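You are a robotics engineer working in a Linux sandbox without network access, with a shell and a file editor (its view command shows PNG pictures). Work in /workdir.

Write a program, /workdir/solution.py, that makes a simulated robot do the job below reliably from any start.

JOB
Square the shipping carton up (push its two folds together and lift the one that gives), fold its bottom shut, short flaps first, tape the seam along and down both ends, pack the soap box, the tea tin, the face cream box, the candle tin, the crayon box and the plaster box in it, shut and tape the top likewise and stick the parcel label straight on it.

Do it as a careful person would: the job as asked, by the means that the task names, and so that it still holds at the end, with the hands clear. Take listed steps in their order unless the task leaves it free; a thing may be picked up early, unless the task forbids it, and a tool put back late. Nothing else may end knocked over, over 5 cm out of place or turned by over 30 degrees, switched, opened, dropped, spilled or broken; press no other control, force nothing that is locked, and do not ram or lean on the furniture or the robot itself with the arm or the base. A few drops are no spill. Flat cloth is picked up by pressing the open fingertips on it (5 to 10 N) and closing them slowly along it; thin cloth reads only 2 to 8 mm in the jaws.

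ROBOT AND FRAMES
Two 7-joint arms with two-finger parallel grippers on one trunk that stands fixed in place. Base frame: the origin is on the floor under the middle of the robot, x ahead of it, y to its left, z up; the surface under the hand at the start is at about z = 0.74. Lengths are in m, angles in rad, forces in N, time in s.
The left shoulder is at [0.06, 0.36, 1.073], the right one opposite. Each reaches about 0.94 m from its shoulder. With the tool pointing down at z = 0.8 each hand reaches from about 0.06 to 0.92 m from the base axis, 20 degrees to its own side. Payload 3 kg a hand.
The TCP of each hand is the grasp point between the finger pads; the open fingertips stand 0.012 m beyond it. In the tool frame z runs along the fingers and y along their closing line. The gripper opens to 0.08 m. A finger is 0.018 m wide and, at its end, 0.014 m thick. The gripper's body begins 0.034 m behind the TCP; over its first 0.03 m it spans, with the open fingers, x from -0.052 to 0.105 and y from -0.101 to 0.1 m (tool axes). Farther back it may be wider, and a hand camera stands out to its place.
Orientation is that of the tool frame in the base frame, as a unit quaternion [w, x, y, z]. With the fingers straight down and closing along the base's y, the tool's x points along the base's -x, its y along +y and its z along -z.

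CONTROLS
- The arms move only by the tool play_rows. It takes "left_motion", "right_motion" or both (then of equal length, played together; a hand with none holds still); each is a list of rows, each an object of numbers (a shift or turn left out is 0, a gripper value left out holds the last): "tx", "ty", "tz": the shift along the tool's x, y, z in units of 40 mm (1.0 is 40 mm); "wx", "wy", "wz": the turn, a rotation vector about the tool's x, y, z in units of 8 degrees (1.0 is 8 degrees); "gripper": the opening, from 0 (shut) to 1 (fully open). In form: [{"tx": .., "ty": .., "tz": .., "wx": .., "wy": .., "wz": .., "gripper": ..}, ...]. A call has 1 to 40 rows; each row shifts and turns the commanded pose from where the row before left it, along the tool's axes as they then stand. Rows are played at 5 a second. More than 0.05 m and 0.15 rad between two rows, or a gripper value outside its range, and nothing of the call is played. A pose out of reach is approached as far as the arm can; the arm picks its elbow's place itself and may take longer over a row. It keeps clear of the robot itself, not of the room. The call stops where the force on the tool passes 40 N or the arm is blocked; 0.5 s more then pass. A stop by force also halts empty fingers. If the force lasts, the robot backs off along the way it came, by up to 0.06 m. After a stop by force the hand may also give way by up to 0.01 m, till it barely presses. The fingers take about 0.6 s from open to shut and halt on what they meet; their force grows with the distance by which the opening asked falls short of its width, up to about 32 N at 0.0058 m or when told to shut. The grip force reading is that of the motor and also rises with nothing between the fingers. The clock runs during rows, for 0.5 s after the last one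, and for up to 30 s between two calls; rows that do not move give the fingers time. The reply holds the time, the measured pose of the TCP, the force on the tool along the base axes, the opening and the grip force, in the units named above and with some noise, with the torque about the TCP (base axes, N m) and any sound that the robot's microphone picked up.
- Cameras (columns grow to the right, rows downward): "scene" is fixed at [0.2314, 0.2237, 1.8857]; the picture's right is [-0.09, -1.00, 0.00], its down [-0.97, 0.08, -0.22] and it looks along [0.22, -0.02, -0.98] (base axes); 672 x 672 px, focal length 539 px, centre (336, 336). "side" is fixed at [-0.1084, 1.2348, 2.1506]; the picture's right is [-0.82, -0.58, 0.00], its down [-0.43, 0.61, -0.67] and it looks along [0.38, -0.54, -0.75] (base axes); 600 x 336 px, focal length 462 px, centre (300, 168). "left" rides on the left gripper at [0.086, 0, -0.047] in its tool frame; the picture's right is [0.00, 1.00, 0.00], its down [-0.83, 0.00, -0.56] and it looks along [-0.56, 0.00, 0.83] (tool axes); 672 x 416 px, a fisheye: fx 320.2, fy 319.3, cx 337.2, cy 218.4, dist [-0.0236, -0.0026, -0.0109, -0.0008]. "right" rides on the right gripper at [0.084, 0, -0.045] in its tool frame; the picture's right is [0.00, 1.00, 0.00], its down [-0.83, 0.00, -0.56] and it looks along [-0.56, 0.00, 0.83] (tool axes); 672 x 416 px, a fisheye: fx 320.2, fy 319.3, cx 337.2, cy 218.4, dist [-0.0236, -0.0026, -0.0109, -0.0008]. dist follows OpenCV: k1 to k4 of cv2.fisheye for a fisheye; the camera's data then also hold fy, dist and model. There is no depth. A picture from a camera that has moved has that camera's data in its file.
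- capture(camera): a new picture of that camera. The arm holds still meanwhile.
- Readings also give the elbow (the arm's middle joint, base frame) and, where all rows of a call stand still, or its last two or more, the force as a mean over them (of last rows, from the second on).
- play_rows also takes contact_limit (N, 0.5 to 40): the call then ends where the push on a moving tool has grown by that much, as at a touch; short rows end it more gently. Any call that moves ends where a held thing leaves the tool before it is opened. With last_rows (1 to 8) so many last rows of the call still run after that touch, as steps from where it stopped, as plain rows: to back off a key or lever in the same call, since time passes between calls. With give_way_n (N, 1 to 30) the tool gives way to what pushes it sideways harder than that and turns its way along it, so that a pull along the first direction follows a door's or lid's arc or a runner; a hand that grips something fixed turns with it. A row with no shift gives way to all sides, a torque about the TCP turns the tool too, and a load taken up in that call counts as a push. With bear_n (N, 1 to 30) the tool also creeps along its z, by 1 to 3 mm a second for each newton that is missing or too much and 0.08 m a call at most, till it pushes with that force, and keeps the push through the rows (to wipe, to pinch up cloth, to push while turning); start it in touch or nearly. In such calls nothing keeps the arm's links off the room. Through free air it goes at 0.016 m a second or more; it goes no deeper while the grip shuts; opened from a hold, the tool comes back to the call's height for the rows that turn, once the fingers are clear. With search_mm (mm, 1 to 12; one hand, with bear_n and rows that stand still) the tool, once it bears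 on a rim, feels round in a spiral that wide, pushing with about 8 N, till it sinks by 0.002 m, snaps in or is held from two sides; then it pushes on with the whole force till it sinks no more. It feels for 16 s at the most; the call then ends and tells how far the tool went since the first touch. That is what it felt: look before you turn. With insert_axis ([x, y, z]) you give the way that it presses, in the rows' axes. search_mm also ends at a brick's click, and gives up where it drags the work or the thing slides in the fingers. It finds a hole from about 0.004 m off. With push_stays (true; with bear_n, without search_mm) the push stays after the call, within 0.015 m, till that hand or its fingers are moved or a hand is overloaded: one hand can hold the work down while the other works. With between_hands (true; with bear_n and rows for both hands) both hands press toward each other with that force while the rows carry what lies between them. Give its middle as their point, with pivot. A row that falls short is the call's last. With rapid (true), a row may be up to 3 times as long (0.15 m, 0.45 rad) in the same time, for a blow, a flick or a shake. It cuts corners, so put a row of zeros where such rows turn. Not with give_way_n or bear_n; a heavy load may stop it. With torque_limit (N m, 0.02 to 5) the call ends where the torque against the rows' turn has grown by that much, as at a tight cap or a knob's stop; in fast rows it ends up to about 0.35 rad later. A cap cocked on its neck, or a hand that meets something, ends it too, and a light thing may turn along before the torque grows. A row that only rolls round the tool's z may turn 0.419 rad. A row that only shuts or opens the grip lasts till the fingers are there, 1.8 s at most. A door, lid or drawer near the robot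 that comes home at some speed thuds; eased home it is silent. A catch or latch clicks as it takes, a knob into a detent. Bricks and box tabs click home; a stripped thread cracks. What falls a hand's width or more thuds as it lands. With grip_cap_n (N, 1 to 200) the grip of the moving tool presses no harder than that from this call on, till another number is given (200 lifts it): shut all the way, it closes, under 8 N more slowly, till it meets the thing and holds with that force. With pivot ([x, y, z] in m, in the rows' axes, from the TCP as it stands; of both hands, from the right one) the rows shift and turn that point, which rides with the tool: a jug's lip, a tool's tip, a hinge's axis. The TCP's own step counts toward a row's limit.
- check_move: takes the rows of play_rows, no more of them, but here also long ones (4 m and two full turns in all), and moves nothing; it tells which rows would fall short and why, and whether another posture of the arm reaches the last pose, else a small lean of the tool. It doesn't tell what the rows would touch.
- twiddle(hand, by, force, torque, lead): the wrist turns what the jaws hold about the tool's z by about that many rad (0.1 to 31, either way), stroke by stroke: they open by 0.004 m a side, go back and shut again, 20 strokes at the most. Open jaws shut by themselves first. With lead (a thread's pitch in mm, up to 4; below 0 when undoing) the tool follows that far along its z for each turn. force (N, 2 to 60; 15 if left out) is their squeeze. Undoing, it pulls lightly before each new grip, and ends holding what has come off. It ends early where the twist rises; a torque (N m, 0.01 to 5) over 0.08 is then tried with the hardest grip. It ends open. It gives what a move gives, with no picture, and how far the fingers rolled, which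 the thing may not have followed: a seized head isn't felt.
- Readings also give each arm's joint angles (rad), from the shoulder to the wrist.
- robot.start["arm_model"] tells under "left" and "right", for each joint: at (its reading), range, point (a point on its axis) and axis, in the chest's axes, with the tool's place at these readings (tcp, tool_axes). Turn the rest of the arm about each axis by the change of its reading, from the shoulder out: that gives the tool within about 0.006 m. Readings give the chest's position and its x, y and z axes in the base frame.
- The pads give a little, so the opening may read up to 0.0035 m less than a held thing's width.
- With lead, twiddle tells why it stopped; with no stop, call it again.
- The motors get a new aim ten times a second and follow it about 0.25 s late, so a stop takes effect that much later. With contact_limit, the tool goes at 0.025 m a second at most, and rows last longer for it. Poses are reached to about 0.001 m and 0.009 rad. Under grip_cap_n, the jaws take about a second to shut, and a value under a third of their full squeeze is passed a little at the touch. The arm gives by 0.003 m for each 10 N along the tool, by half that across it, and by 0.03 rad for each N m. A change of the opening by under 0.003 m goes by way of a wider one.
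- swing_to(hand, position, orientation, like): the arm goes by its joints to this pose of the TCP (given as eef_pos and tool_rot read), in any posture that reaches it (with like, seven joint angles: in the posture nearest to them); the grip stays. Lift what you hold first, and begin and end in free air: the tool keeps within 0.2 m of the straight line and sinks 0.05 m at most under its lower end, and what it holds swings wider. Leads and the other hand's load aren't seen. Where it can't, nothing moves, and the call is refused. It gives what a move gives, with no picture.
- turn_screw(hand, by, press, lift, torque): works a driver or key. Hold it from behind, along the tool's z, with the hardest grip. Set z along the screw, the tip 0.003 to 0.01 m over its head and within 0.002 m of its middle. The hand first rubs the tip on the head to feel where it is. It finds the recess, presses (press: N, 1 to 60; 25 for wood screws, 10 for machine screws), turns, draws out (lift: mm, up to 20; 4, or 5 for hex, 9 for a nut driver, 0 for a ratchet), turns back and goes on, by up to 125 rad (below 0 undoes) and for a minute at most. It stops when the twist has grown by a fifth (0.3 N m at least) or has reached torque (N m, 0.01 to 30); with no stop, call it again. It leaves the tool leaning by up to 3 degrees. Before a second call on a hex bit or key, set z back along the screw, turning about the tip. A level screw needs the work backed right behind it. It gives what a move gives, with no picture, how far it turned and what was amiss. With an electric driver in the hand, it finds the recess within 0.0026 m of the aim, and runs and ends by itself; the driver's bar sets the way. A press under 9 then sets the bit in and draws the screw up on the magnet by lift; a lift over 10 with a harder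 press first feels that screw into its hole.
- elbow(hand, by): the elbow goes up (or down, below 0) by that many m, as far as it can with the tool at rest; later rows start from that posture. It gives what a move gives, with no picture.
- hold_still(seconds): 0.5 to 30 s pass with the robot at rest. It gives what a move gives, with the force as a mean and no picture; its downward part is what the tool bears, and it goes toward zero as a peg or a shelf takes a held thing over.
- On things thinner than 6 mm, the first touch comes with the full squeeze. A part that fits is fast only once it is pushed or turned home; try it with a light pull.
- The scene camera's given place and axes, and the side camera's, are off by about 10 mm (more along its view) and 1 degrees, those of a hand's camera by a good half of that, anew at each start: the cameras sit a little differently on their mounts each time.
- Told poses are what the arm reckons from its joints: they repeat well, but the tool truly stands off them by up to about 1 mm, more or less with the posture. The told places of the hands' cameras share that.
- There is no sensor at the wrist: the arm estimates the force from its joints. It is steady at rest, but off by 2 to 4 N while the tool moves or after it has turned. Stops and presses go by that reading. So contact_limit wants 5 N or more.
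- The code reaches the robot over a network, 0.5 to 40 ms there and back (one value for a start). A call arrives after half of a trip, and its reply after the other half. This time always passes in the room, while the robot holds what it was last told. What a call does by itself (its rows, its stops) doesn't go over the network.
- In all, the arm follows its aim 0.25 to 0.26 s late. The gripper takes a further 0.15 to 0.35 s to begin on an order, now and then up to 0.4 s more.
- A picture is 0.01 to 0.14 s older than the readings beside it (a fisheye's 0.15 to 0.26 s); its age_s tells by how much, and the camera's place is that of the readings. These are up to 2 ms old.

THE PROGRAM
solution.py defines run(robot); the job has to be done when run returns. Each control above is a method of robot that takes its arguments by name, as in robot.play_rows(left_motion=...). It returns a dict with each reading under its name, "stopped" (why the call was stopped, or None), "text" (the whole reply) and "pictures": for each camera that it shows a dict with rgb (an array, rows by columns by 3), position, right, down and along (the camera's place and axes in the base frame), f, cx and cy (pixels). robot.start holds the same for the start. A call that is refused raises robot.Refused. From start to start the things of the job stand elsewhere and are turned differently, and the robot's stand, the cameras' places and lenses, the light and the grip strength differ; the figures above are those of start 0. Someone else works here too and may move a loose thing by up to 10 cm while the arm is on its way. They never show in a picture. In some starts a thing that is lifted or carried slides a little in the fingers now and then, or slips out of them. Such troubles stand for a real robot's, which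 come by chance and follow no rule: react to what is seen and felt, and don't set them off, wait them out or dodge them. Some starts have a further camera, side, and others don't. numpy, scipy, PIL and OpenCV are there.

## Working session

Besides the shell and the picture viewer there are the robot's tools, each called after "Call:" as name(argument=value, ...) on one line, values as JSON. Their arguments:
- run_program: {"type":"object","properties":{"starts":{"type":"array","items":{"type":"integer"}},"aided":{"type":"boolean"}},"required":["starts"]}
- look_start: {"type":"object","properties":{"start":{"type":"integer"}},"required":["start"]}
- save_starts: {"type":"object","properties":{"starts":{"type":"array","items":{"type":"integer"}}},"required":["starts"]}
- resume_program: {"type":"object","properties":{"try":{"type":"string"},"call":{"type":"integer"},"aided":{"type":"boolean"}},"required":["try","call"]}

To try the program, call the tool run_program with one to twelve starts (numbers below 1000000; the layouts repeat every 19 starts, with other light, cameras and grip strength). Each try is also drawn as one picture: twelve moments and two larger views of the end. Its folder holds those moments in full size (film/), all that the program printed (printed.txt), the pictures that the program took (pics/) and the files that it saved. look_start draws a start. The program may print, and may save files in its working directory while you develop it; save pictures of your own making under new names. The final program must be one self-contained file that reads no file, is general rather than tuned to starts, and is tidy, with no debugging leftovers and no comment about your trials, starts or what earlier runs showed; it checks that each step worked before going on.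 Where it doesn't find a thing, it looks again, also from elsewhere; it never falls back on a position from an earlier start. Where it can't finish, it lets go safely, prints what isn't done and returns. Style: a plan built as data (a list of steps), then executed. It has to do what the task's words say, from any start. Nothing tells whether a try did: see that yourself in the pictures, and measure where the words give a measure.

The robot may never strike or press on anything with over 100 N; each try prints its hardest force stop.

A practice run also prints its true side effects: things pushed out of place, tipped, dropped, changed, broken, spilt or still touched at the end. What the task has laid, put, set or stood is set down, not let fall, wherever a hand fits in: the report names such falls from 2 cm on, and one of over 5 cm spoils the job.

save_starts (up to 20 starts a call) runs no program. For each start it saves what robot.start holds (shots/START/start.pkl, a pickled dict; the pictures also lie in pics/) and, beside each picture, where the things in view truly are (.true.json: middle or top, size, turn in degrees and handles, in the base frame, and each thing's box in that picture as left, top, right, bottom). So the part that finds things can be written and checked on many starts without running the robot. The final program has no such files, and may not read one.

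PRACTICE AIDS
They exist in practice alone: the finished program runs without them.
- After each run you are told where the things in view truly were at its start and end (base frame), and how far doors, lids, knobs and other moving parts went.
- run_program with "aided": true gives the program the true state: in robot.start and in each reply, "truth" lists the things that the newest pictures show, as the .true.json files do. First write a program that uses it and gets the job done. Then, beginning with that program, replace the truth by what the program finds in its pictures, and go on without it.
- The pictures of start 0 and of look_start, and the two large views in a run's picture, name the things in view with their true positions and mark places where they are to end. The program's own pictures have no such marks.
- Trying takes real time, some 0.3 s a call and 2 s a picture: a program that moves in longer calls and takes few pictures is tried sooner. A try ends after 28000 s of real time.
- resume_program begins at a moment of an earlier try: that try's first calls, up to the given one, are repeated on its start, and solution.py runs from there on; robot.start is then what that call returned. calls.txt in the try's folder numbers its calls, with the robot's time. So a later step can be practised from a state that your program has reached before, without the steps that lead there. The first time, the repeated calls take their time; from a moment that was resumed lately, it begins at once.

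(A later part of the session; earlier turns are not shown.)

View /workdir/pics/a.png

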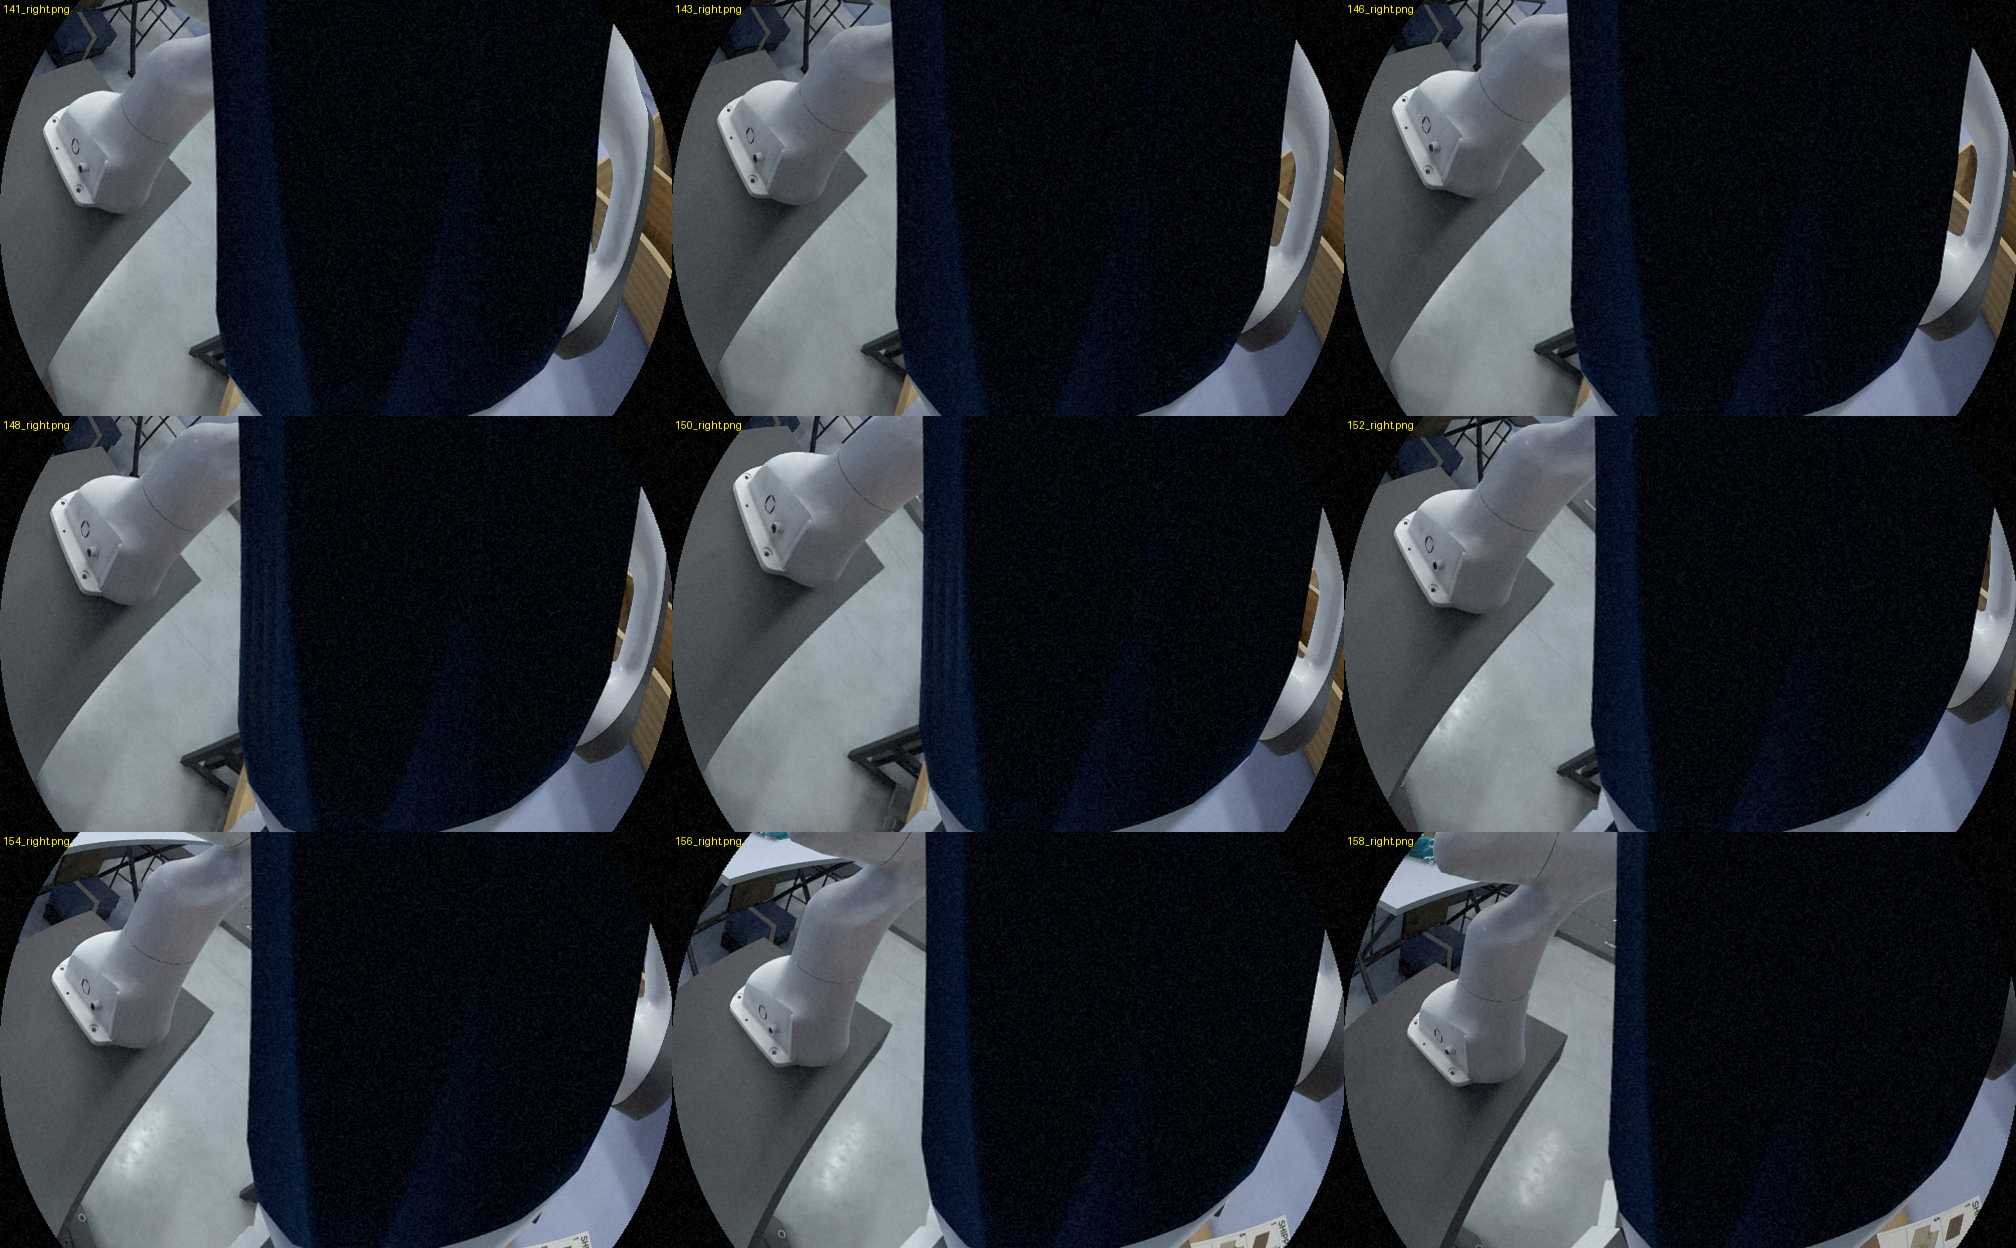

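```bash
cd /workdir && ls && wc -l src/*.py && cat src/a_base.py src/b_arm.py
```

```text
bak
build
dev
pics
runs
shots
solution.py
src
start0
  190 src/a_base.py
  384 src/b_arm.py
  255 src/c_view.py
   77 src/d_find.py
   31 src/e_room.py
   18 src/f_eyes.py
  139 src/g_poses.py
  431 src/h_job.py
 1525 total
"""Sets up a flat shipping carton, tapes its bottom, packs it, tapes its top and labels it.

The file has four parts: geometry, motion (Arm, Rig), sight (View, Eyes) and the job, whose
steps are listed in PLAN at the end.  Poses are 4 x 4 matrices in the base frame, lengths are
in metres, and angles are in degrees except for joint angles.
"""
import itertools
import math
from collections import namedtuple

import cv2
import numpy as np
from scipy.ndimage import maximum_filter1d
from scipy.optimize import least_squares
from scipy.spatial.transform import Rotation

# ---------------------------------------------------------------------------- geometry

X, Y, Z = np.eye(3)
HANDS = ("left", "right")
inv, norm = np.linalg.inv, np.linalg.norm


class Trouble(Exception):
    """A step did not come out as it should."""


def vec(*values):
    return np.array(values, float)


def unit(v):
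    return v / norm(v, axis=-1, keepdims=True)


def sin(angle):
    return np.sin(np.radians(angle))


def cos(angle):
    return np.cos(np.radians(angle))


def pose(position=(0, 0, 0), rotation=np.eye(3)):
    matrix = np.eye(4)
    matrix[:3, :3], matrix[:3, 3] = rotation, position
    return matrix


def shift(x=0.0, y=0.0, z=0.0):
    return pose((x, y, z))


def lifted(frame, by):
    return shift(z=by) @ frame


def turn(axis, angle):
    return pose(rotation=cv2.Rodrigues(axis * math.radians(angle))[0])


def level(x, y, z, yaw):
    """An upright frame, turned about the vertical."""
    return shift(x, y, z) @ turn(Z, yaw)


def axes(z, x):
    """The frame with this z axis whose x axis lies nearest to x."""
    z = unit(z)
    x = unit(x - z * (x @ z))
    return pose(rotation=np.column_stack([x, np.cross(z, x), z]))


def yaw_of(frame):
    return math.degrees(math.atan2(frame[1, 0], frame[0, 0]))


def wrap(angle, period=360):
    return (angle + period / 2) % period - period / 2


def apply(frame, points):
    return np.asarray(points) @ frame[:3, :3].T + frame[:3, 3]


def apart(a, b):
    """The distance and the angle between two poses."""
    cosine = (np.trace(a[:3, :3].T @ b[:3, :3]) - 1) / 2
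    return norm(a[:3, 3] - b[:3, 3]), math.degrees(math.acos(np.clip(cosine, -1, 1)))


def between(a, b, share):
    swing = Rotation.from_matrix(a[:3, :3].T @ b[:3, :3]).as_rotvec()
    return pose(a[:3, 3] + share * (b[:3, 3] - a[:3, 3]),
                a[:3, :3] @ Rotation.from_rotvec(swing * share).as_matrix())


def sweep(start, end, step):
    """Evenly spaced values from start to end, no farther apart than step."""
    return np.linspace(start, end, math.ceil(abs(end - start) / step) + 1)


class Box:
    """A solid between two corners of a frame."""

    def __init__(self, frame, low, high):
        low, high = vec(*low), vec(*high)
        self.frame, self.half = frame @ pose((low + high) / 2), np.abs(high - low) / 2

    def local(self, points):
        return (points - self.frame[:3, 3]) @ self.frame[:3, :3]

    def distance(self, points):
        beyond = np.abs(self.local(points)) - self.half
        return norm(np.maximum(beyond, 0), axis=-1) + np.minimum(beyond.max(-1), 0)

    def hides(self, eye, points):
        """Which of the points lie behind this box, as seen from the eye."""
        start, half = self.local(eye), np.maximum(self.half - 0.0012, 0.0002)
        way = self.local(points) - start + 1e-12
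        a, b = (-half - start) / way, (half - start) / way
        enters, leaves = np.minimum(a, b).max(-1), np.maximum(a, b).min(-1)
        return (enters < leaves) & (enters < 1) & (leaves > 0)


class Drum(Box):
    """The upright cylinder inside a box."""

    def distance(self, points):
        local = self.local(points)
        beyond = np.stack([norm(local[..., :2], axis=-1), np.abs(local[..., 2])], -1) - self.half[1:]
        return norm(np.maximum(beyond, 0), axis=-1) + np.minimum(beyond.max(-1), 0)


# ---------------------------------------------------------------------------- the things

TABLE = 0.74
TABLE_DEPTH, TABLE_WIDTH = 0.76, 1.2
TRAY_FLOOR = TABLE + 0.004

# The carton's inside.  Its frames have x along its length and y across it.
LENGTH, WIDTH, HEIGHT, CARD = 0.24, 0.17, 0.102, 0.0035
FLAT_TOP = 0.0125
LABEL_LENGTH, LABEL_WIDTH, FEEDER_TOP = 0.114, 0.076, TABLE + 0.075

# A pair of flaps: their outward direction, their hinges' distance from the middle and height
# over the rim, their length, half their width, and the place of the first of them in SIDES.
Flaps = namedtuple("Flaps", "out hinge height length half first")
SHORT = Flaps(X, (LENGTH + CARD) / 2, -0.004, 0.0815, 0.082, 0)
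LONG = Flaps(Y, (WIDTH + CARD) / 2, 0.0, 0.085, 0.12, 2)
SIDES = ((SHORT, -1), (SHORT, 1), (LONG, -1), (LONG, 1))
UPRIGHT_RIM = TABLE + CARD / 2 + HEIGHT
UPTURNED_RIM = TABLE + LONG.length + HEIGHT
FLOOR = TABLE + 0.0075


class Carton(namedtuple("Carton", "frame skew upper lower")):
    """The opened carton: the middle of its upper rim, how far it is out of square, and how far
    the upper and lower flaps are folded inward, in the order of SIDES."""

    def panels(self):
        """Wall, upper and lower flap of each side: a frame on its hinge, half its width, its length."""
        across = vec(sin(self.skew), cos(self.skew), 0)
        for (flaps, side), upper, lower in zip(SIDES, self.upper, self.lower):
            out, along = (X, across) if flaps is SHORT else (across, -X)
            wall = self.frame @ pose(side * flaps.hinge * out + flaps.height * Z) @ axes(Z, side * along)
            foot = wall @ shift(z=-HEIGHT - 2 * flaps.height)
            yield foot, SHORT.hinge + LONG.hinge - flaps.hinge, HEIGHT + 2 * flaps.height
            yield wall @ turn(X, -upper), flaps.half, flaps.length
            yield foot @ turn(X, lower - 180), flaps.half, flaps.length

    def boxes(self):
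        return [Box(frame, (-half, -CARD / 2, 0), (half, CARD / 2, length)) for frame, half, length in self.panels()]


# The tape gun's frame: the middle of its handle, x toward the roller, z up as it lies.
GUN_HEIGHT = TABLE + 0.029
ROLL, ROLL_RADIUS, CORE_RADIUS = vec(0.130, 0.026, 0.024), 0.054, 0.037
ROLLER, ROLLER_RADIUS = vec(0.235, -0.033, 0), 0.012
BLADE = vec(0.2255, -0.006, 0)

# What is packed; row and side give its place along and across the carton.
Item = namedtuple("Item", "name colour size round row side")
SOAP = Item("soap box", "yellow", (0.075, 0.048, 0.028), False, -1, -1)
TEA = Item("tea tin", "green", (0.050, 0.050, 0.042), True, 1, 1)
CREAM = Item("face cream box", "pink", (0.048, 0.048, 0.042), False, -1, 1)
CANDLE = Item("candle tin", "purple", (0.052, 0.052, 0.034), True, 0, 1)
CRAYONS = Item("crayon box", "orange", (0.078, 0.045, 0.020), False, 1, -1)
PLASTERS = Item("plaster box", "blue", (0.070, 0.044, 0.026), False, 0, -1)
ITEMS = (SOAP, TEA, CREAM, CANDLE, CRAYONS, PLASTERS)


# ---------------------------------------------------------------------------- motion

TIP, FINGER_WIDTH, FINGER, OPEN = 0.012, 0.018, 0.014, 0.08
DOWN = axes(-Z, -X)
ROW_TIME, TOP_SPEED, TOP_SPIN = 0.2, 0.24, 42


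def other(hand):
    return HANDS[hand == "left"]


def beads(a, b, radius):
    """Balls (x, y, z, radius) in a row; the robot and its load are modelled by these."""
    count = int(norm(np.subtract(a, b)) / radius * 1.2) + 2
    return [(*centre, radius) for centre in np.linspace(a, b, count)]


def placed(frame, balls):
    return np.column_stack([apply(frame, balls[:, :3]), balls[:, 3]])


def clearance(balls, boxes):
    return np.min([(box.distance(balls[..., :3]) - balls[..., 3]).min(-1) for box in boxes], axis=0)


def spacing(one, two):
    a, b = one[..., :, None, :], two[..., None, :, :]
    return (norm(a[..., :3] - b[..., :3], axis=-1) - a[..., 3] - b[..., 3]).min((-1, -2))


def hand_balls(opening=OPEN):
    fingers = [(0, side * (opening / 2 + y), z, radius) for side in (-1, 1)
               for y, z, radius in ((0.007, 0.002, 0.011), (0.016, -0.02, 0.013))]
    return np.array(fingers + beads((0, -0.08, -0.056), (0, 0.08, -0.056), 0.024)
                    + beads((0, -0.075, -0.08), (0, 0.075, -0.08), 0.031)
                    + [(-0.034, 0, -0.064, 0.024), (0.089, 0, -0.057, 0.017), (0.052, 0, -0.082, 0.014)])


def steps(start, path, speed=TOP_SPEED, spin=TOP_SPIN):
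    """The poses, one for each row, that lead from start through the path."""
    return [between(a, b, share) for a, b in zip([start, *path], path)
            for share in np.linspace(0, 1, row_count(a, b, speed, spin) + 1)[1:]]


def row_count(a, b, speed, spin):
    distance, angle = apart(a, b)
    return max(1, math.ceil(max(distance / speed, angle / spin) / ROW_TIME - 1e-6))


class Arm:
    """A model of one arm, to foresee its joints.  Joints come as arrays of n postures by 7."""

    JOINTS = ((0, 0, 0), (0, 0, -90), (0, 0.316, 90), (0.0825, 0, 90),
              (-0.0825, 0.384, -90), (0, 0, 90), (0.088, 0, 90), (0, 0.207, 0))
    EASY = vec(-0.5, 0, 2.2, 0, 1.2)
    LINKS = (beads((0, 0, -0.3), (0, 0, -0.05), 0.07),
             beads((0, 0, -0.07), (0, 0, 0.07), 0.06) + beads((0, -0.07, 0.03), (0, -0.16, 0), 0.06),
             beads((0, 0, -0.14), (0, 0, -0.07), 0.06) + beads((0.03, 0.03, -0.04), (0.08, 0.05, 0), 0.056),
             beads((0, 0, -0.06), (0, 0, 0.06), 0.056) + beads((-0.04, 0.04, 0.03), (-0.0825, 0.1, 0), 0.056),
             beads((0, 0, -0.28), (0, 0, -0.21), 0.056) + beads((0, 0.06, -0.17), (0, 0.085, -0.05), 0.032)
             + beads((0, 0.04, 0), (0, 0.08, 0), 0.05),
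             beads((0, 0, -0.01), (0, 0, 0.015), 0.048) + beads((0.088, 0.04, 0), (0.088, -0.015, 0), 0.045),
             beads((0, 0, 0.03), (0, 0, 0.075), 0.043) + beads((0.03, 0.03, 0.082), (0.05, 0.05, 0.082), 0.024))

    def __init__(self, hand, model, chest):
        self.mirror = m = 1 if hand == "right" else -1
        self.signs = vec(m, 1, m, -1, m, -1, m)
        self.zeros = vec(0, 0, 0, 0, 0, 4, m, 4 - m) * math.pi / 4
        self.low, self.high = np.transpose(model["range"])
        self.shoulder = vec(*chest) + model["point"][0]
        self.offsets = [turn(X, twist) @ shift(a, 0, d) for a, d, twist in self.JOINTS]
        self.shape = np.concatenate([link * (vec(1, 1, m, 1) if k % 2 else vec(1, m, 1, 1))
                                     for k, link in enumerate(self.LINKS)])
        self.owner = [k for k, link in enumerate(self.LINKS) for _ in link]

    def frames(self, joints):
        angles = np.pad(joints * self.signs, ((0, 0), (0, 1))) + self.zeros
        spins = np.tile(np.eye(4), angles.shape + (1, 1))
        spins[..., 0, 0] = spins[..., 1, 1] = np.cos(angles)
        spins[..., 1, 0], spins[..., 0, 1] = np.sin(angles), -np.sin(angles)
        frame = pose(self.shoulder)
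        for k, offset in enumerate(self.offsets):
            spins[:, k] = frame = frame @ offset @ spins[:, k]
        return spins

    def balls(self, joints, carried=np.zeros((0, 4))):
        """The links, and with them what is carried in the tool's frame."""
        shape = np.concatenate([self.shape, carried])
        frames = self.frames(joints)[:, self.owner + [7] * len(carried)]
        centres = np.einsum("nkij,kj->nki", frames[..., :3, :3], shape[:, :3]) + frames[..., :3, 3]
        return np.concatenate([centres, np.broadcast_to(shape[:, 3:], centres.shape[:2] + (1,))], -1)

    def margin(self, joints):
        return np.minimum(joints - self.low, self.high - joints).min(-1)

    def follow(self, joints, path):
        """The joints along a path, when they move as little as they can, and the worst miss."""
        trail, miss = [], np.zeros(len(joints))
        for goal in path:
            for _ in range(3):
                frames = self.frames(joints)
                tool, spin = frames[:, 7], frames[:, :7, :3, 2] * self.signs[:, None]
                twist = goal[:3, :3] @ tool[:, :3, :3].transpose(0, 2, 1)
                twist = (twist - twist.transpose(0, 2, 1))[:, (2, 0, 1), (1, 2, 0)] / 2
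                error = np.concatenate([goal[:3, 3] - tool[:, :3, 3], twist], 1)
                rates = np.concatenate([np.cross(spin, tool[:, None, :3, 3] - frames[:, :7, :3, 3]), spin], 2)
                for _ in range(2):
                    damped = rates.transpose(0, 2, 1) @ rates + 1e-4 * np.eye(6)
                    change = (rates @ np.linalg.solve(damped, error[..., None]))[..., 0]
                    rates[(joints + change < self.low) | (joints + change > self.high)] = 0
                change /= np.maximum(1, np.abs(change).max(1, keepdims=True) / 0.4)
                joints = np.clip(joints + change, self.low, self.high)
            miss = np.maximum(miss, norm(error, axis=1))
            trail.append(joints)
        return np.array(trail), miss

    def postures(self, tool):
        """Postures all round the elbow's circle that put the tool at this pose."""
        m, z = self.mirror, tool[:3, 2]
        q7 = np.linspace(self.low[6], self.high[6], 400)
        x6 = -np.cos(q7)[:, None] * tool[:3, 0] + np.sin(m * q7)[:, None] * tool[:3, 1]
        wrist = tool[:3, 3] - 0.207 * z - 0.088 * x6 - self.shoulder
        span, way = norm(wrist, axis=1), unit(wrist)
        upper, fore = math.hypot(0.316, 0.0825), math.hypot(0.384, 0.0825)
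        found = []
        with np.errstate(invalid="ignore"):
            at_wrist, at_shoulder = (np.arccos((a * a + span ** 2 - b * b) / (2 * a * span)) + math.asin(0.0825 / a)
                                     for a, b in ((fore, upper), (upper, fore)))
            aside, ahead = (way * x6).sum(1), way @ z
            for flip in (1, -1):
                q6 = np.arctan2(aside, ahead) + flip * np.arccos(np.cos(at_wrist) / np.hypot(aside, ahead))
                z5 = np.cos(q6)[:, None] * z + np.sin(q6)[:, None] * x6
                z4, z6 = unit(np.cross(way, z5)), np.cross(x6, z)
                z3 = np.cos(at_shoulder)[:, None] * way - np.sin(at_shoulder)[:, None] * np.cross(z4, way)
                q5 = np.arctan2((np.cross(z4, z6) * z5).sum(1), (z4 * z6).sum(1))
                for lean in (1, -1):
                    q1 = np.arctan2(lean * z3[:, 1], lean * z3[:, 0])
                    z2 = np.column_stack([-np.sin(q1), np.cos(q1), 0 * q1])
                    q3 = np.arctan2((np.cross(z2, z4) * z3).sum(1), (z2 * z4).sum(1))
                    found.append(np.column_stack([m * q1, lean * np.arccos(z3[:, 2]), m * q3,
                                                  at_wrist + at_shoulder, m * q5, q6, q7]))
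            found = np.concatenate(found)
            return found[(self.margin(found) > 0) & (np.abs(found[:, 2]) < 1.6)]


# How a hand gets somewhere: rows, swings to postures, more rows; the joints foreseen on the way
# and at each pose of the work that follows.
Way = namedtuple("Way", "strain before swings after trail work")


class Rig:
    """Moves the hands through poses given in the base frame."""

    def __init__(self, robot):
        self.robot, self.reply = robot, robot.start
        self.arms = {h: Arm(h, robot.start["arm_model"][h], robot.start["chest position"]) for h in HANDS}
        self.aim = {hand: self.tool(hand) for hand in HANDS}
        self.load = {hand: np.zeros((0, 4)) for hand in HANDS}
        self.room = {"table": [Box(shift(z=TABLE), (-0.3, -1, -0.2), (1.3, 1.5, 0))]}
        self.heard = []

    def tool(self, hand):
        w, x, y, z = self.reply[hand + "_tool_rot"]
        return pose(self.reply[hand + "_eef_pos"], Rotation.from_quat([x, y, z, w]).as_matrix())

    def joints(self, hand):
        return np.array([self.reply[hand + "_joint angles"]])

    def force(self, hand):
        return vec(*self.reply[hand + "_force"])

    def opening(self, hand):
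        return self.reply[hand + "_opening"]

    def boxes(self, but=()):
        return [box for name, boxes in self.room.items() if name not in but for box in boxes]

    def carried(self, hand):
        return np.concatenate([hand_balls(self.opening(hand)), self.load[hand]])

    def body(self, hand, joints=None):
        return self.arms[hand].balls(self.joints(hand) if joints is None else joints, self.carried(hand))

    def note(self, reply):
        self.reply = reply
        for text in reply["text"].splitlines():
            if text.startswith("heard:"):
                self.heard += text[6:].replace(",", " ").split()

    def wait(self, seconds=0.5):
        self.note(self.robot.hold_still(seconds=seconds))

    def jaws(self, hand, opening):
        self.note(self.robot.play_rows(**{hand + "_motion": [{"gripper": min(opening / OPEN, 1)}]}))
        return self.opening(hand)

    def play(self, poses, jaws=None, **options):
        """Plays a row for each pose.  False if it ended at a touch that was asked for."""
        count = max(map(len, poses.values()))
        for first in range(0, count, 40):
            motions = {}
            for hand, path in poses.items():
                rows = motions[hand + "_motion"] = []
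                for k in range(first, min(first + 40, count)):
                    goal = path[min(k, len(path) - 1)]
                    step, self.aim[hand] = inv(self.aim[hand]) @ goal, goal
                    values = np.r_[step[:3, 3] / 0.04, Rotation.from_matrix(step[:3, :3]).as_rotvec(True) / 8]
                    rows.append(dict(zip(("tx", "ty", "tz", "wx", "wy", "wz"), values.tolist())))
                    if jaws and hand in jaws:
                        rows[-1]["gripper"] = min(jaws[hand] / OPEN, 1)
            self.note(self.robot.play_rows(**motions, **options))
            short = any(apart(self.tool(hand), self.aim[hand])[0] > 0.025 for hand in poses)
            if self.reply["stopped"] or short:
                self.aim.update({hand: self.tool(hand) for hand in poses})
                if "contact_limit" in options:
                    return False
                raise Trouble(self.reply["stopped"] or "an arm fell short of its aim")
        return True

    def go(self, left=None, right=None, speed=TOP_SPEED, spin=TOP_SPIN, jaws=None, **options):
        """Moves straight from pose to pose; two hands keep in step."""
        paths = {hand: list(np.reshape(path, (-1, 4, 4)))
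                 for hand, path in zip(HANDS, (left, right)) if path is not None}
        poses = {hand: [self.aim[hand]] for hand in paths}
        for k in range(max(map(len, paths.values()))):
            legs = {hand: (poses[hand][-1], path[min(k, len(path) - 1)]) for hand, path in paths.items()}
            count = max(row_count(a, b, speed, spin) for a, b in legs.values())
            for hand, (a, b) in legs.items():
                poses[hand] += [between(a, b, (n + 1) / count) for n in range(count)]
        return self.play({hand: path[1:] for hand, path in poses.items()}, jaws, **options)

    def rise(self, *hands, by=0.06, **options):
        self.go(**{hand: shift(z=by) @ self.aim[hand] for hand in hands}, **options)

    def reach(self, left=None, right=None, jaws=None):
        """Brings the hands through free air to where their paths begin, in postures that suit the paths."""
        paths = {hand: list(np.reshape(path, (-1, 4, 4)))
                 for hand, path in zip(HANDS, (left, right)) if path is not None}
        ways = {}
        for hand in [*paths, *paths][:2 * len(paths) - 1]:
            if hand not in ways or ways[other(hand)].strain > 0.1:
                work = ways[other(hand)].work if ways else None if len(paths) == 2 else self.joints(other(hand))
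                ways[hand] = self.way(hand, paths[hand], len(paths) == 1, work)
        groups = [tuple(ways)]
        if len(ways) == 2:
            one, two = (self.body(hand, ways[hand].trail) for hand in HANDS)
            times = np.arange(max(len(one), len(two)))
            together = spacing(one[np.minimum(times, len(one) - 1)], two[np.minimum(times, len(two) - 1)])
            if together.min() < min(0.03, *together[[0, -1]]) - 0.005 or any(w.swings for w in ways.values()):
                left_first = min(spacing(one, two[0]).min(), spacing(one[-1], two).min())
                right_first = min(spacing(one[0], two).min(), spacing(one, two[-1]).min())
                groups = [("left",), ("right",)][::1 if left_first > right_first else -1]
        for hand, way in ways.items():
            if way.strain > 0.6:
                raise Trouble(f"the {hand} arm finds no clear way")
        for group in groups:
            if any(ways[hand].before for hand in group):
                self.play({hand: ways[hand].before for hand in group}, jaws)
            for hand in group:
                for posture in ways[hand].swings:
                    self.swing(hand, posture)
                if ways[hand].after:
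                    self.play({hand: ways[hand].after}, jaws)
        for hand, path in paths.items():
            if apart(self.tool(hand), path[0])[0] > 0.005:
                self.wait()
            if apart(self.tool(hand), path[0])[0] > 0.005:
                self.aim[hand] = self.tool(hand)
                self.go(**{hand: path[0]})

    def swing(self, hand, posture, splits=2):
        """Goes to a posture by the joints, in parts if it is too far for one swing."""
        goal = self.arms[hand].frames(posture[None])[0, 7]
        x, y, z, w = Rotation.from_matrix(goal[:3, :3]).as_quat().tolist()
        try:
            self.note(self.robot.swing_to(hand=hand, position=goal[:3, 3].tolist(), orientation=[w, x, y, z],
                                          like=posture.tolist()))
        except self.robot.Refused as refusal:
            if not splits:
                raise Trouble(str(refusal)) from refusal
            self.swing(hand, (self.joints(hand)[0] + posture) / 2, splits - 1)
            self.swing(hand, posture, splits - 1)
        self.aim[hand] = self.tool(hand) if self.reply["stopped"] else goal
        if self.reply["stopped"]:
            raise Trouble(self.reply["stopped"])

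    def strain(self, hand, trail, miss):
        """For each of n trails: 0 if it is followed well clear of the joints' ends and of the room."""
        arm = self.arms[hand]
        links = arm.balls(trail.reshape(-1, 7))[:, len(arm.LINKS[0]) + 4:]
        room = clearance(links, self.boxes(but=("carton",))).reshape(trail.shape[:2]).min(0)
        return (50 * np.maximum(miss - 0.002, 0) + np.maximum(0.1 - arm.margin(trail).min(0), 0)
                + 10 * np.maximum(0.02 - room, 0))

    def easiest(self, hand, paths, costs=None):
        """Of several paths, which may have costs of their own, the one that suits the arm best."""
        arm, best = self.arms[hand], (np.inf, None)
        costs = np.add(costs or 0, [apart(self.aim[hand], path[0])[1] / 3000 for path in paths])
        for k in np.argsort(costs):
            ends = arm.postures(paths[k][0]) if costs[k] < best[0] else []
            if len(ends):
                trails = arm.follow(ends[::len(ends) // 20 + 1], steps(paths[k][0], paths[k]))
                best = min(best, (costs[k] + self.strain(hand, *trails).min(), k))
        if best[1] is None:
            raise Trouble(f"the {hand} arm does not reach")
        return paths[best[1]]

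    def crowding(self, hand, balls, alone):
        """0 if the balls, given along a way, keep clear of the room and of a hand that stays."""
        gaps = [clearance(balls[:, -len(self.carried(hand)):], self.boxes())]
        if alone:
            gaps.append(spacing(balls, self.body(other(hand))[0]))
        return 10 * sum(max(min(0.025, *gap[[0, -1]]) - 0.003 - gap.min(), 0) for gap in gaps)

    def jostling(self, hand, work, other_work):
        """0 if, at work, each arm's links keep clear of the other arm and its hand."""
        if other_work is None:
            return 0
        times = np.arange(max(len(work), len(other_work)))
        one, two = (self.body(h, joints)[np.minimum(times, len(joints) - 1)]
                    for h, joints in ((hand, work), (other(hand), other_work)))
        links = len(self.arms[hand].shape)
        gap = spacing(one[:, :links], two).min()
        if len(other_work) > 1:
            gap = min(gap, spacing(one, two[:, :links]).min())
        return min(10 * max(0.02 - gap, 0), 0.4)

    def way(self, hand, path, alone, other_work):
        """The plainest way to the path's beginning that leaves the arm fit for the path."""
        arm, start, goal, now = self.arms[hand], self.aim[hand], path[0], self.joints(hand)
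        marks = np.cumsum([len(steps(a, [b])) for a, b in zip([goal, *path], path)])
        marks, path, best = marks - marks[-1] - 1, steps(goal, path), Way(np.inf, *[None] * 5)
        for route in self.routes(start, goal):
            rows = steps(start, route)
            sweeps = np.array([placed(row, self.carried(hand)) for row in [start, *rows]])
            if self.crowding(hand, sweeps, alone) > min(best.strain, 0.3):
                continue
            trail, miss = arm.follow(now, [start] + rows + path)
            there, work = trail[:len(rows) + 1, 0], trail[marks, 0]
            strain = (self.strain(hand, trail[len(rows) // 3:], miss)[0] + max(abs(there[-1, 2]) - 1.2, 0)
                      + self.crowding(hand, self.body(hand, there), alone) + self.jostling(hand, work, other_work))
            if strain < best.strain - 0.01:
                best = Way(strain, rows, [], [], there, work)
            if strain < 0.03:
                return best
        for lift, tidy in itertools.product((0, 0.08, 0.16), (0, 0.6)):
            up, down = steps(start, [lifted(start, lift)]), steps(lifted(goal, lift), [goal])
            ends = arm.postures(lifted(goal, lift))
            if best.strain < 0.1 or not len(ends):
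                continue
            ends, rising = ends[::len(ends) // 60 + 1], arm.follow(now, up)[0]
            trail, miss = arm.follow(ends, down + path)
            middles = (rising[-1] + ends) / 2
            middles[:, 1:6] += tidy * (Arm.EASY - middles[:, 1:6])
            swings = np.concatenate([np.linspace(rising[-1], middles, 8), np.linspace(middles, ends, 8)[1:]])
            strains = (self.strain(hand, np.concatenate([swings[3:], trail]), miss) + 0.03 + tidy / 30
                       + 0.02 * np.abs(trail[..., 2]).max(0) + 0.005 * norm(ends - now, axis=1))
            for k in np.argsort(strains)[:20]:
                if strains[k] < best.strain - 0.01:
                    there = np.concatenate([now, rising[:, 0], swings[:, k], trail[:len(down), k]])
                    strain = (strains[k] + self.crowding(hand, self.body(hand, there), alone)
                              + self.jostling(hand, trail[marks, k], other_work))
                    if strain < best.strain - 0.01:
                        best = Way(strain, up if lift else [], [middles[k], ends[k]][not tidy:], down, there, trail[marks, k])
        if best.work is None:
            raise Trouble(f"the {hand} arm does not reach")
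        return best

    @staticmethod
    def routes(start, goal):
        """Straight, then ever higher, then drawn in toward the robot; turning either way round."""
        spin = Rotation.from_matrix(goal[:3, :3] @ start[:3, :3].T).as_rotvec(True)[2]
        rounds = [0, -math.copysign(360, spin)][:1 + (abs(spin) > 50)]
        top = max(start[2, 3], goal[2, 3])
        for rise, draw in ((None, 0), (0, 0), (0.07, 0), (0.14, 0), (0.04, 0.12), (0.22, 0)):
            a, b = (end if rise is None else shift(z=top + rise - end[2, 3]) @ end for end in (start, goal))
            for extra in rounds:
                middle = [between(a, b, share) for share in (1 / 3, 2 / 3)]
                middle = [pose(m[:3, 3] - draw * X, turn(Z, extra * (k + 1) / 3)[:3, :3] @ m[:3, :3])
                          for k, m in enumerate(middle) if extra or draw]
                route = [start, a, *middle, b, goal]
                yield [to for at, to in zip(route, route[1:]) if not np.allclose(at, to)] or [goal]
```

```bash
cd /workdir && cat src/g_poses.py
```

```text
# ---------------------------------------------------------------------------- the hands' poses
# Each is given in the frame of the thing worked on; side is -1 or 1 along the axis in question.


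def fingertip(point, facing, x=0.0, y=0.0):
    """The pose that has the spot (x, y) of the plane through the fingertips' ends at point."""
    return pose(point) @ facing @ shift(-x, -y, -TIP)


def drag_pose(hand, flat):
    """In the base frame: a hand that leans to its own side, with its fingertips on the flat carton."""
    own, point = (1, (-0.03, 0, 0.011)) if hand == "left" else (-1, (0.19, 0, FLAT_TOP))
    return fingertip(apply(flat, point), turn(X, -15 * own) @ axes(-Z, own * Y), x=FINGER_WIDTH / 2)


def stop_pose(press):
    """The left hand, with the edges of its fingertips against the lower layer of the left fold."""
    return fingertip((press - LENGTH / 2, 0, 0.0028), turn(Y, -10) @ DOWN, x=-FINGER_WIDTH / 2)


def raise_pose(angle, under, press=None):
    """The right hand, when the short walls stand at angle.

    The outer finger pushes and lifts the right fold, with its tip this far under the crease;
    the inner fingertip bears on the top once that is over 0.0104.  On the way up the left wall
    meets the left hand's body, which shifts the carton to the right.
    """
    slide = np.interp(angle, (55, 90), (0, 0.021))
    if press is None:
        press = np.interp(angle, (2, 8, 20, 40, 88, 100), (0.004, 0.011, 0.009, 0.005, 0.005, 0.002))
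    beyond = max(CARD * sin(angle) - 0.001, 0) * (under > CARD) - under * min(cos(angle), 0) / sin(angle)
    point = (LENGTH / 2 + slide + WIDTH * cos(angle) + beyond - press, 0, CARD + WIDTH * sin(angle) - under)
    return fingertip(point, turn(Y, 10) @ axes(-Z, -Y), y=-OPEN / 2)


def squeeze_pose(side, half, swing):
    """Open fingertips on a wall; both hands swing about the x axis to tumble the carton."""
    facing = turn(X, swing) @ turn(Y, 40 * side) @ axes(-Z, side * X)
    return fingertip(side * half * X, facing, x=-FINGER_WIDTH / 2)


def flap_point(flaps, side, angle, radius, outside=0.0):
    """A point on the middle line of a flap that is folded inward by angle."""
    out = side * flaps.out
    return (out * (flaps.hinge - radius * sin(angle) + outside * cos(angle))
            + Z * (flaps.height + radius * cos(angle) + outside * sin(angle)))


def nudge_point(flaps, side, angle, radius):
    """Where the tip of an upright finger is that holds a flap at angle from outside."""
    if angle >= 0:
        return flap_point(flaps, side, angle, radius, CARD / 2)
    return flap_point(flaps, side, angle, flaps.length, CARD / 2) - (flaps.length - radius) * Z


def bend_pose(hand, flaps, side, angle, inward):
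    """An open hand whose inner finger folds a flap inward, or draws it outward.

    At a short flap it leans to its own side, and turns its camera clear of the long flap there.
    """
    own = 1 if hand == "left" else -1
    facing = turn(X, -18 * own) @ turn(Z, -8 * own * side) @ axes(-Z, own * Y) if flaps is SHORT else DOWN
    if inward:
        point = nudge_point(flaps, side, angle, np.interp(angle, (0, 60, 90, 135), (0.058, 0.04, 0.032, 0.036)))
        finger = OPEN / 2 + np.interp(angle, (85, 100), (FINGER, 0))
    else:
        point, finger = flap_point(flaps, side, angle, 0.055, -CARD / 2), OPEN / 2
    return fingertip(point, facing, y=-side * math.copysign(finger, facing[:3, 1] @ flaps.out))


def pin_pose():
    """The left hand, leaning away, with a finger on the end of each short flap."""
    return fingertip((0, -0.01, -0.002), turn(X, -35) @ axes(-Z, -Y), x=-FINGER_WIDTH / 2)


def push_pose(angle):
    """The shut right hand, leaning, on the edge and at last on the face of the right long flap."""
    lower = -0.005 if angle <= 45 else 0.012
    return fingertip(flap_point(LONG, -1, angle, 0.079 - lower, CARD / 2) + 0.078 * X,
                     turn(X, 45 - 0.6 * min(angle, 0)) @ axes(-Z, X), y=lower)


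def hold_pose(angle):
    """The open left hand folds the left long flap with one finger, and ends with one on each flap."""
    finger = np.interp(angle, (75, 90), (0.03, 0.03 + FINGER / 2))
    radius = np.interp(angle, (0, 60), (0.062, 0.05))
    return fingertip(nudge_point(LONG, 1, angle, radius) - 0.06 * X, DOWN, y=finger)


def brace_pose():
    """The left hand, leaning away, on the far flap beside the tape's track."""
    return fingertip((0, 0.072, CARD / 2), turn(X, -40) @ axes(-Z, Y), x=FINGER_WIDTH / 2)


GUN_GRIP = shift(0.04, 0, -0.016) @ DOWN
GUN_BALLS = np.array(beads((-0.045, 0, 0), (0.06, 0, 0), 0.02) + beads((0.18, -0.01, 0), ROLLER, 0.026)
                     + [(*point, 0.028) for point in disc(ROLL * (1, 1, 0), 0.03)[::6]])


def gun_pose(x, z, lean, part=ROLLER):
    """The upright gun with this part at (x, 0, z), leaning toward -x, the way it runs."""
    return shift(x, 0, z) @ turn(Y, -lean) @ axes(-Y, -Z) @ pose(-part)


def gun_track(*stations):
    """The right hand's poses for these poses of the gun, which hangs a little askew in it."""
    return np.array([gun_pose(*station) @ GUN_GRIP @ turn(Y, -3) for station in stations])


# The tape catches only with the gun leaning back, and is cut by leaning the blade into it.
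TAPE_APPROACH = gun_track((0.148, 0.04, -22), (0.143, -0.03, -28), (0.138, -0.048, -33))
TAPE_CLIMB = gun_track((0.129, -0.048, -34), (0.130, -0.03, -30), (0.130, 0.008, -15), (0.124, 0.014, -12),
                       (0.114, 0.013, -12))
TAPE_FAR_HALF = gun_track((0.10, 0.009, -14), (0.02, 0.009, -25))
TAPE_NEAR_HALF = gun_track(*((0.02 - 0.138 * k, 0.009, 75 * k - 25) for k in sweep(0.08, 1, 0.08)))
TAPE_DESCENT = gun_track((-0.126, 0.007, 52), (-0.131, 0, 53), (-0.131, -0.07, 53))
TAPE_CUT = gun_track(*((-0.120, -0.047, lean, BLADE) for lean in (47, 41, 35)))
TAPE_LEAVE = gun_track((-0.145, -0.04, 35, BLADE), (-0.15, 0.06, 25, BLADE))
TAPE_TRACK = np.concatenate([TAPE_APPROACH, TAPE_CLIMB, TAPE_FAR_HALF, TAPE_NEAR_HALF,
                             TAPE_DESCENT, TAPE_CUT, TAPE_LEAVE])


def look_pose(target, bearing, slope, distance):
    """The hand whose camera faces along bearing and slope, and has the target above its fingers."""
    facing = turn(Z, bearing) @ turn(Y, slope - 64) @ DOWN
    eye = target - distance * vec(cos(bearing) * cos(slope), sin(bearing) * cos(slope), -sin(slope))
    return pose(eye) @ facing @ shift(-0.085, 0, 0.046)


def item_pose(item, x, z, lean=0):
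    """The left hand over an item's line in the carton, z above its floor.

    The hand fills the carton's length, so it keeps near the middle, and leans so that its
    camera clears the left wall.
    """
    across, pitch = (0.045, 33) if item.side > 0 else (-0.029, -3)
    return shift(x, across, FLOOR - UPRIGHT_RIM + z) @ turn(Y, lean) @ turn(X, pitch) @ axes(-Z, Y)
```

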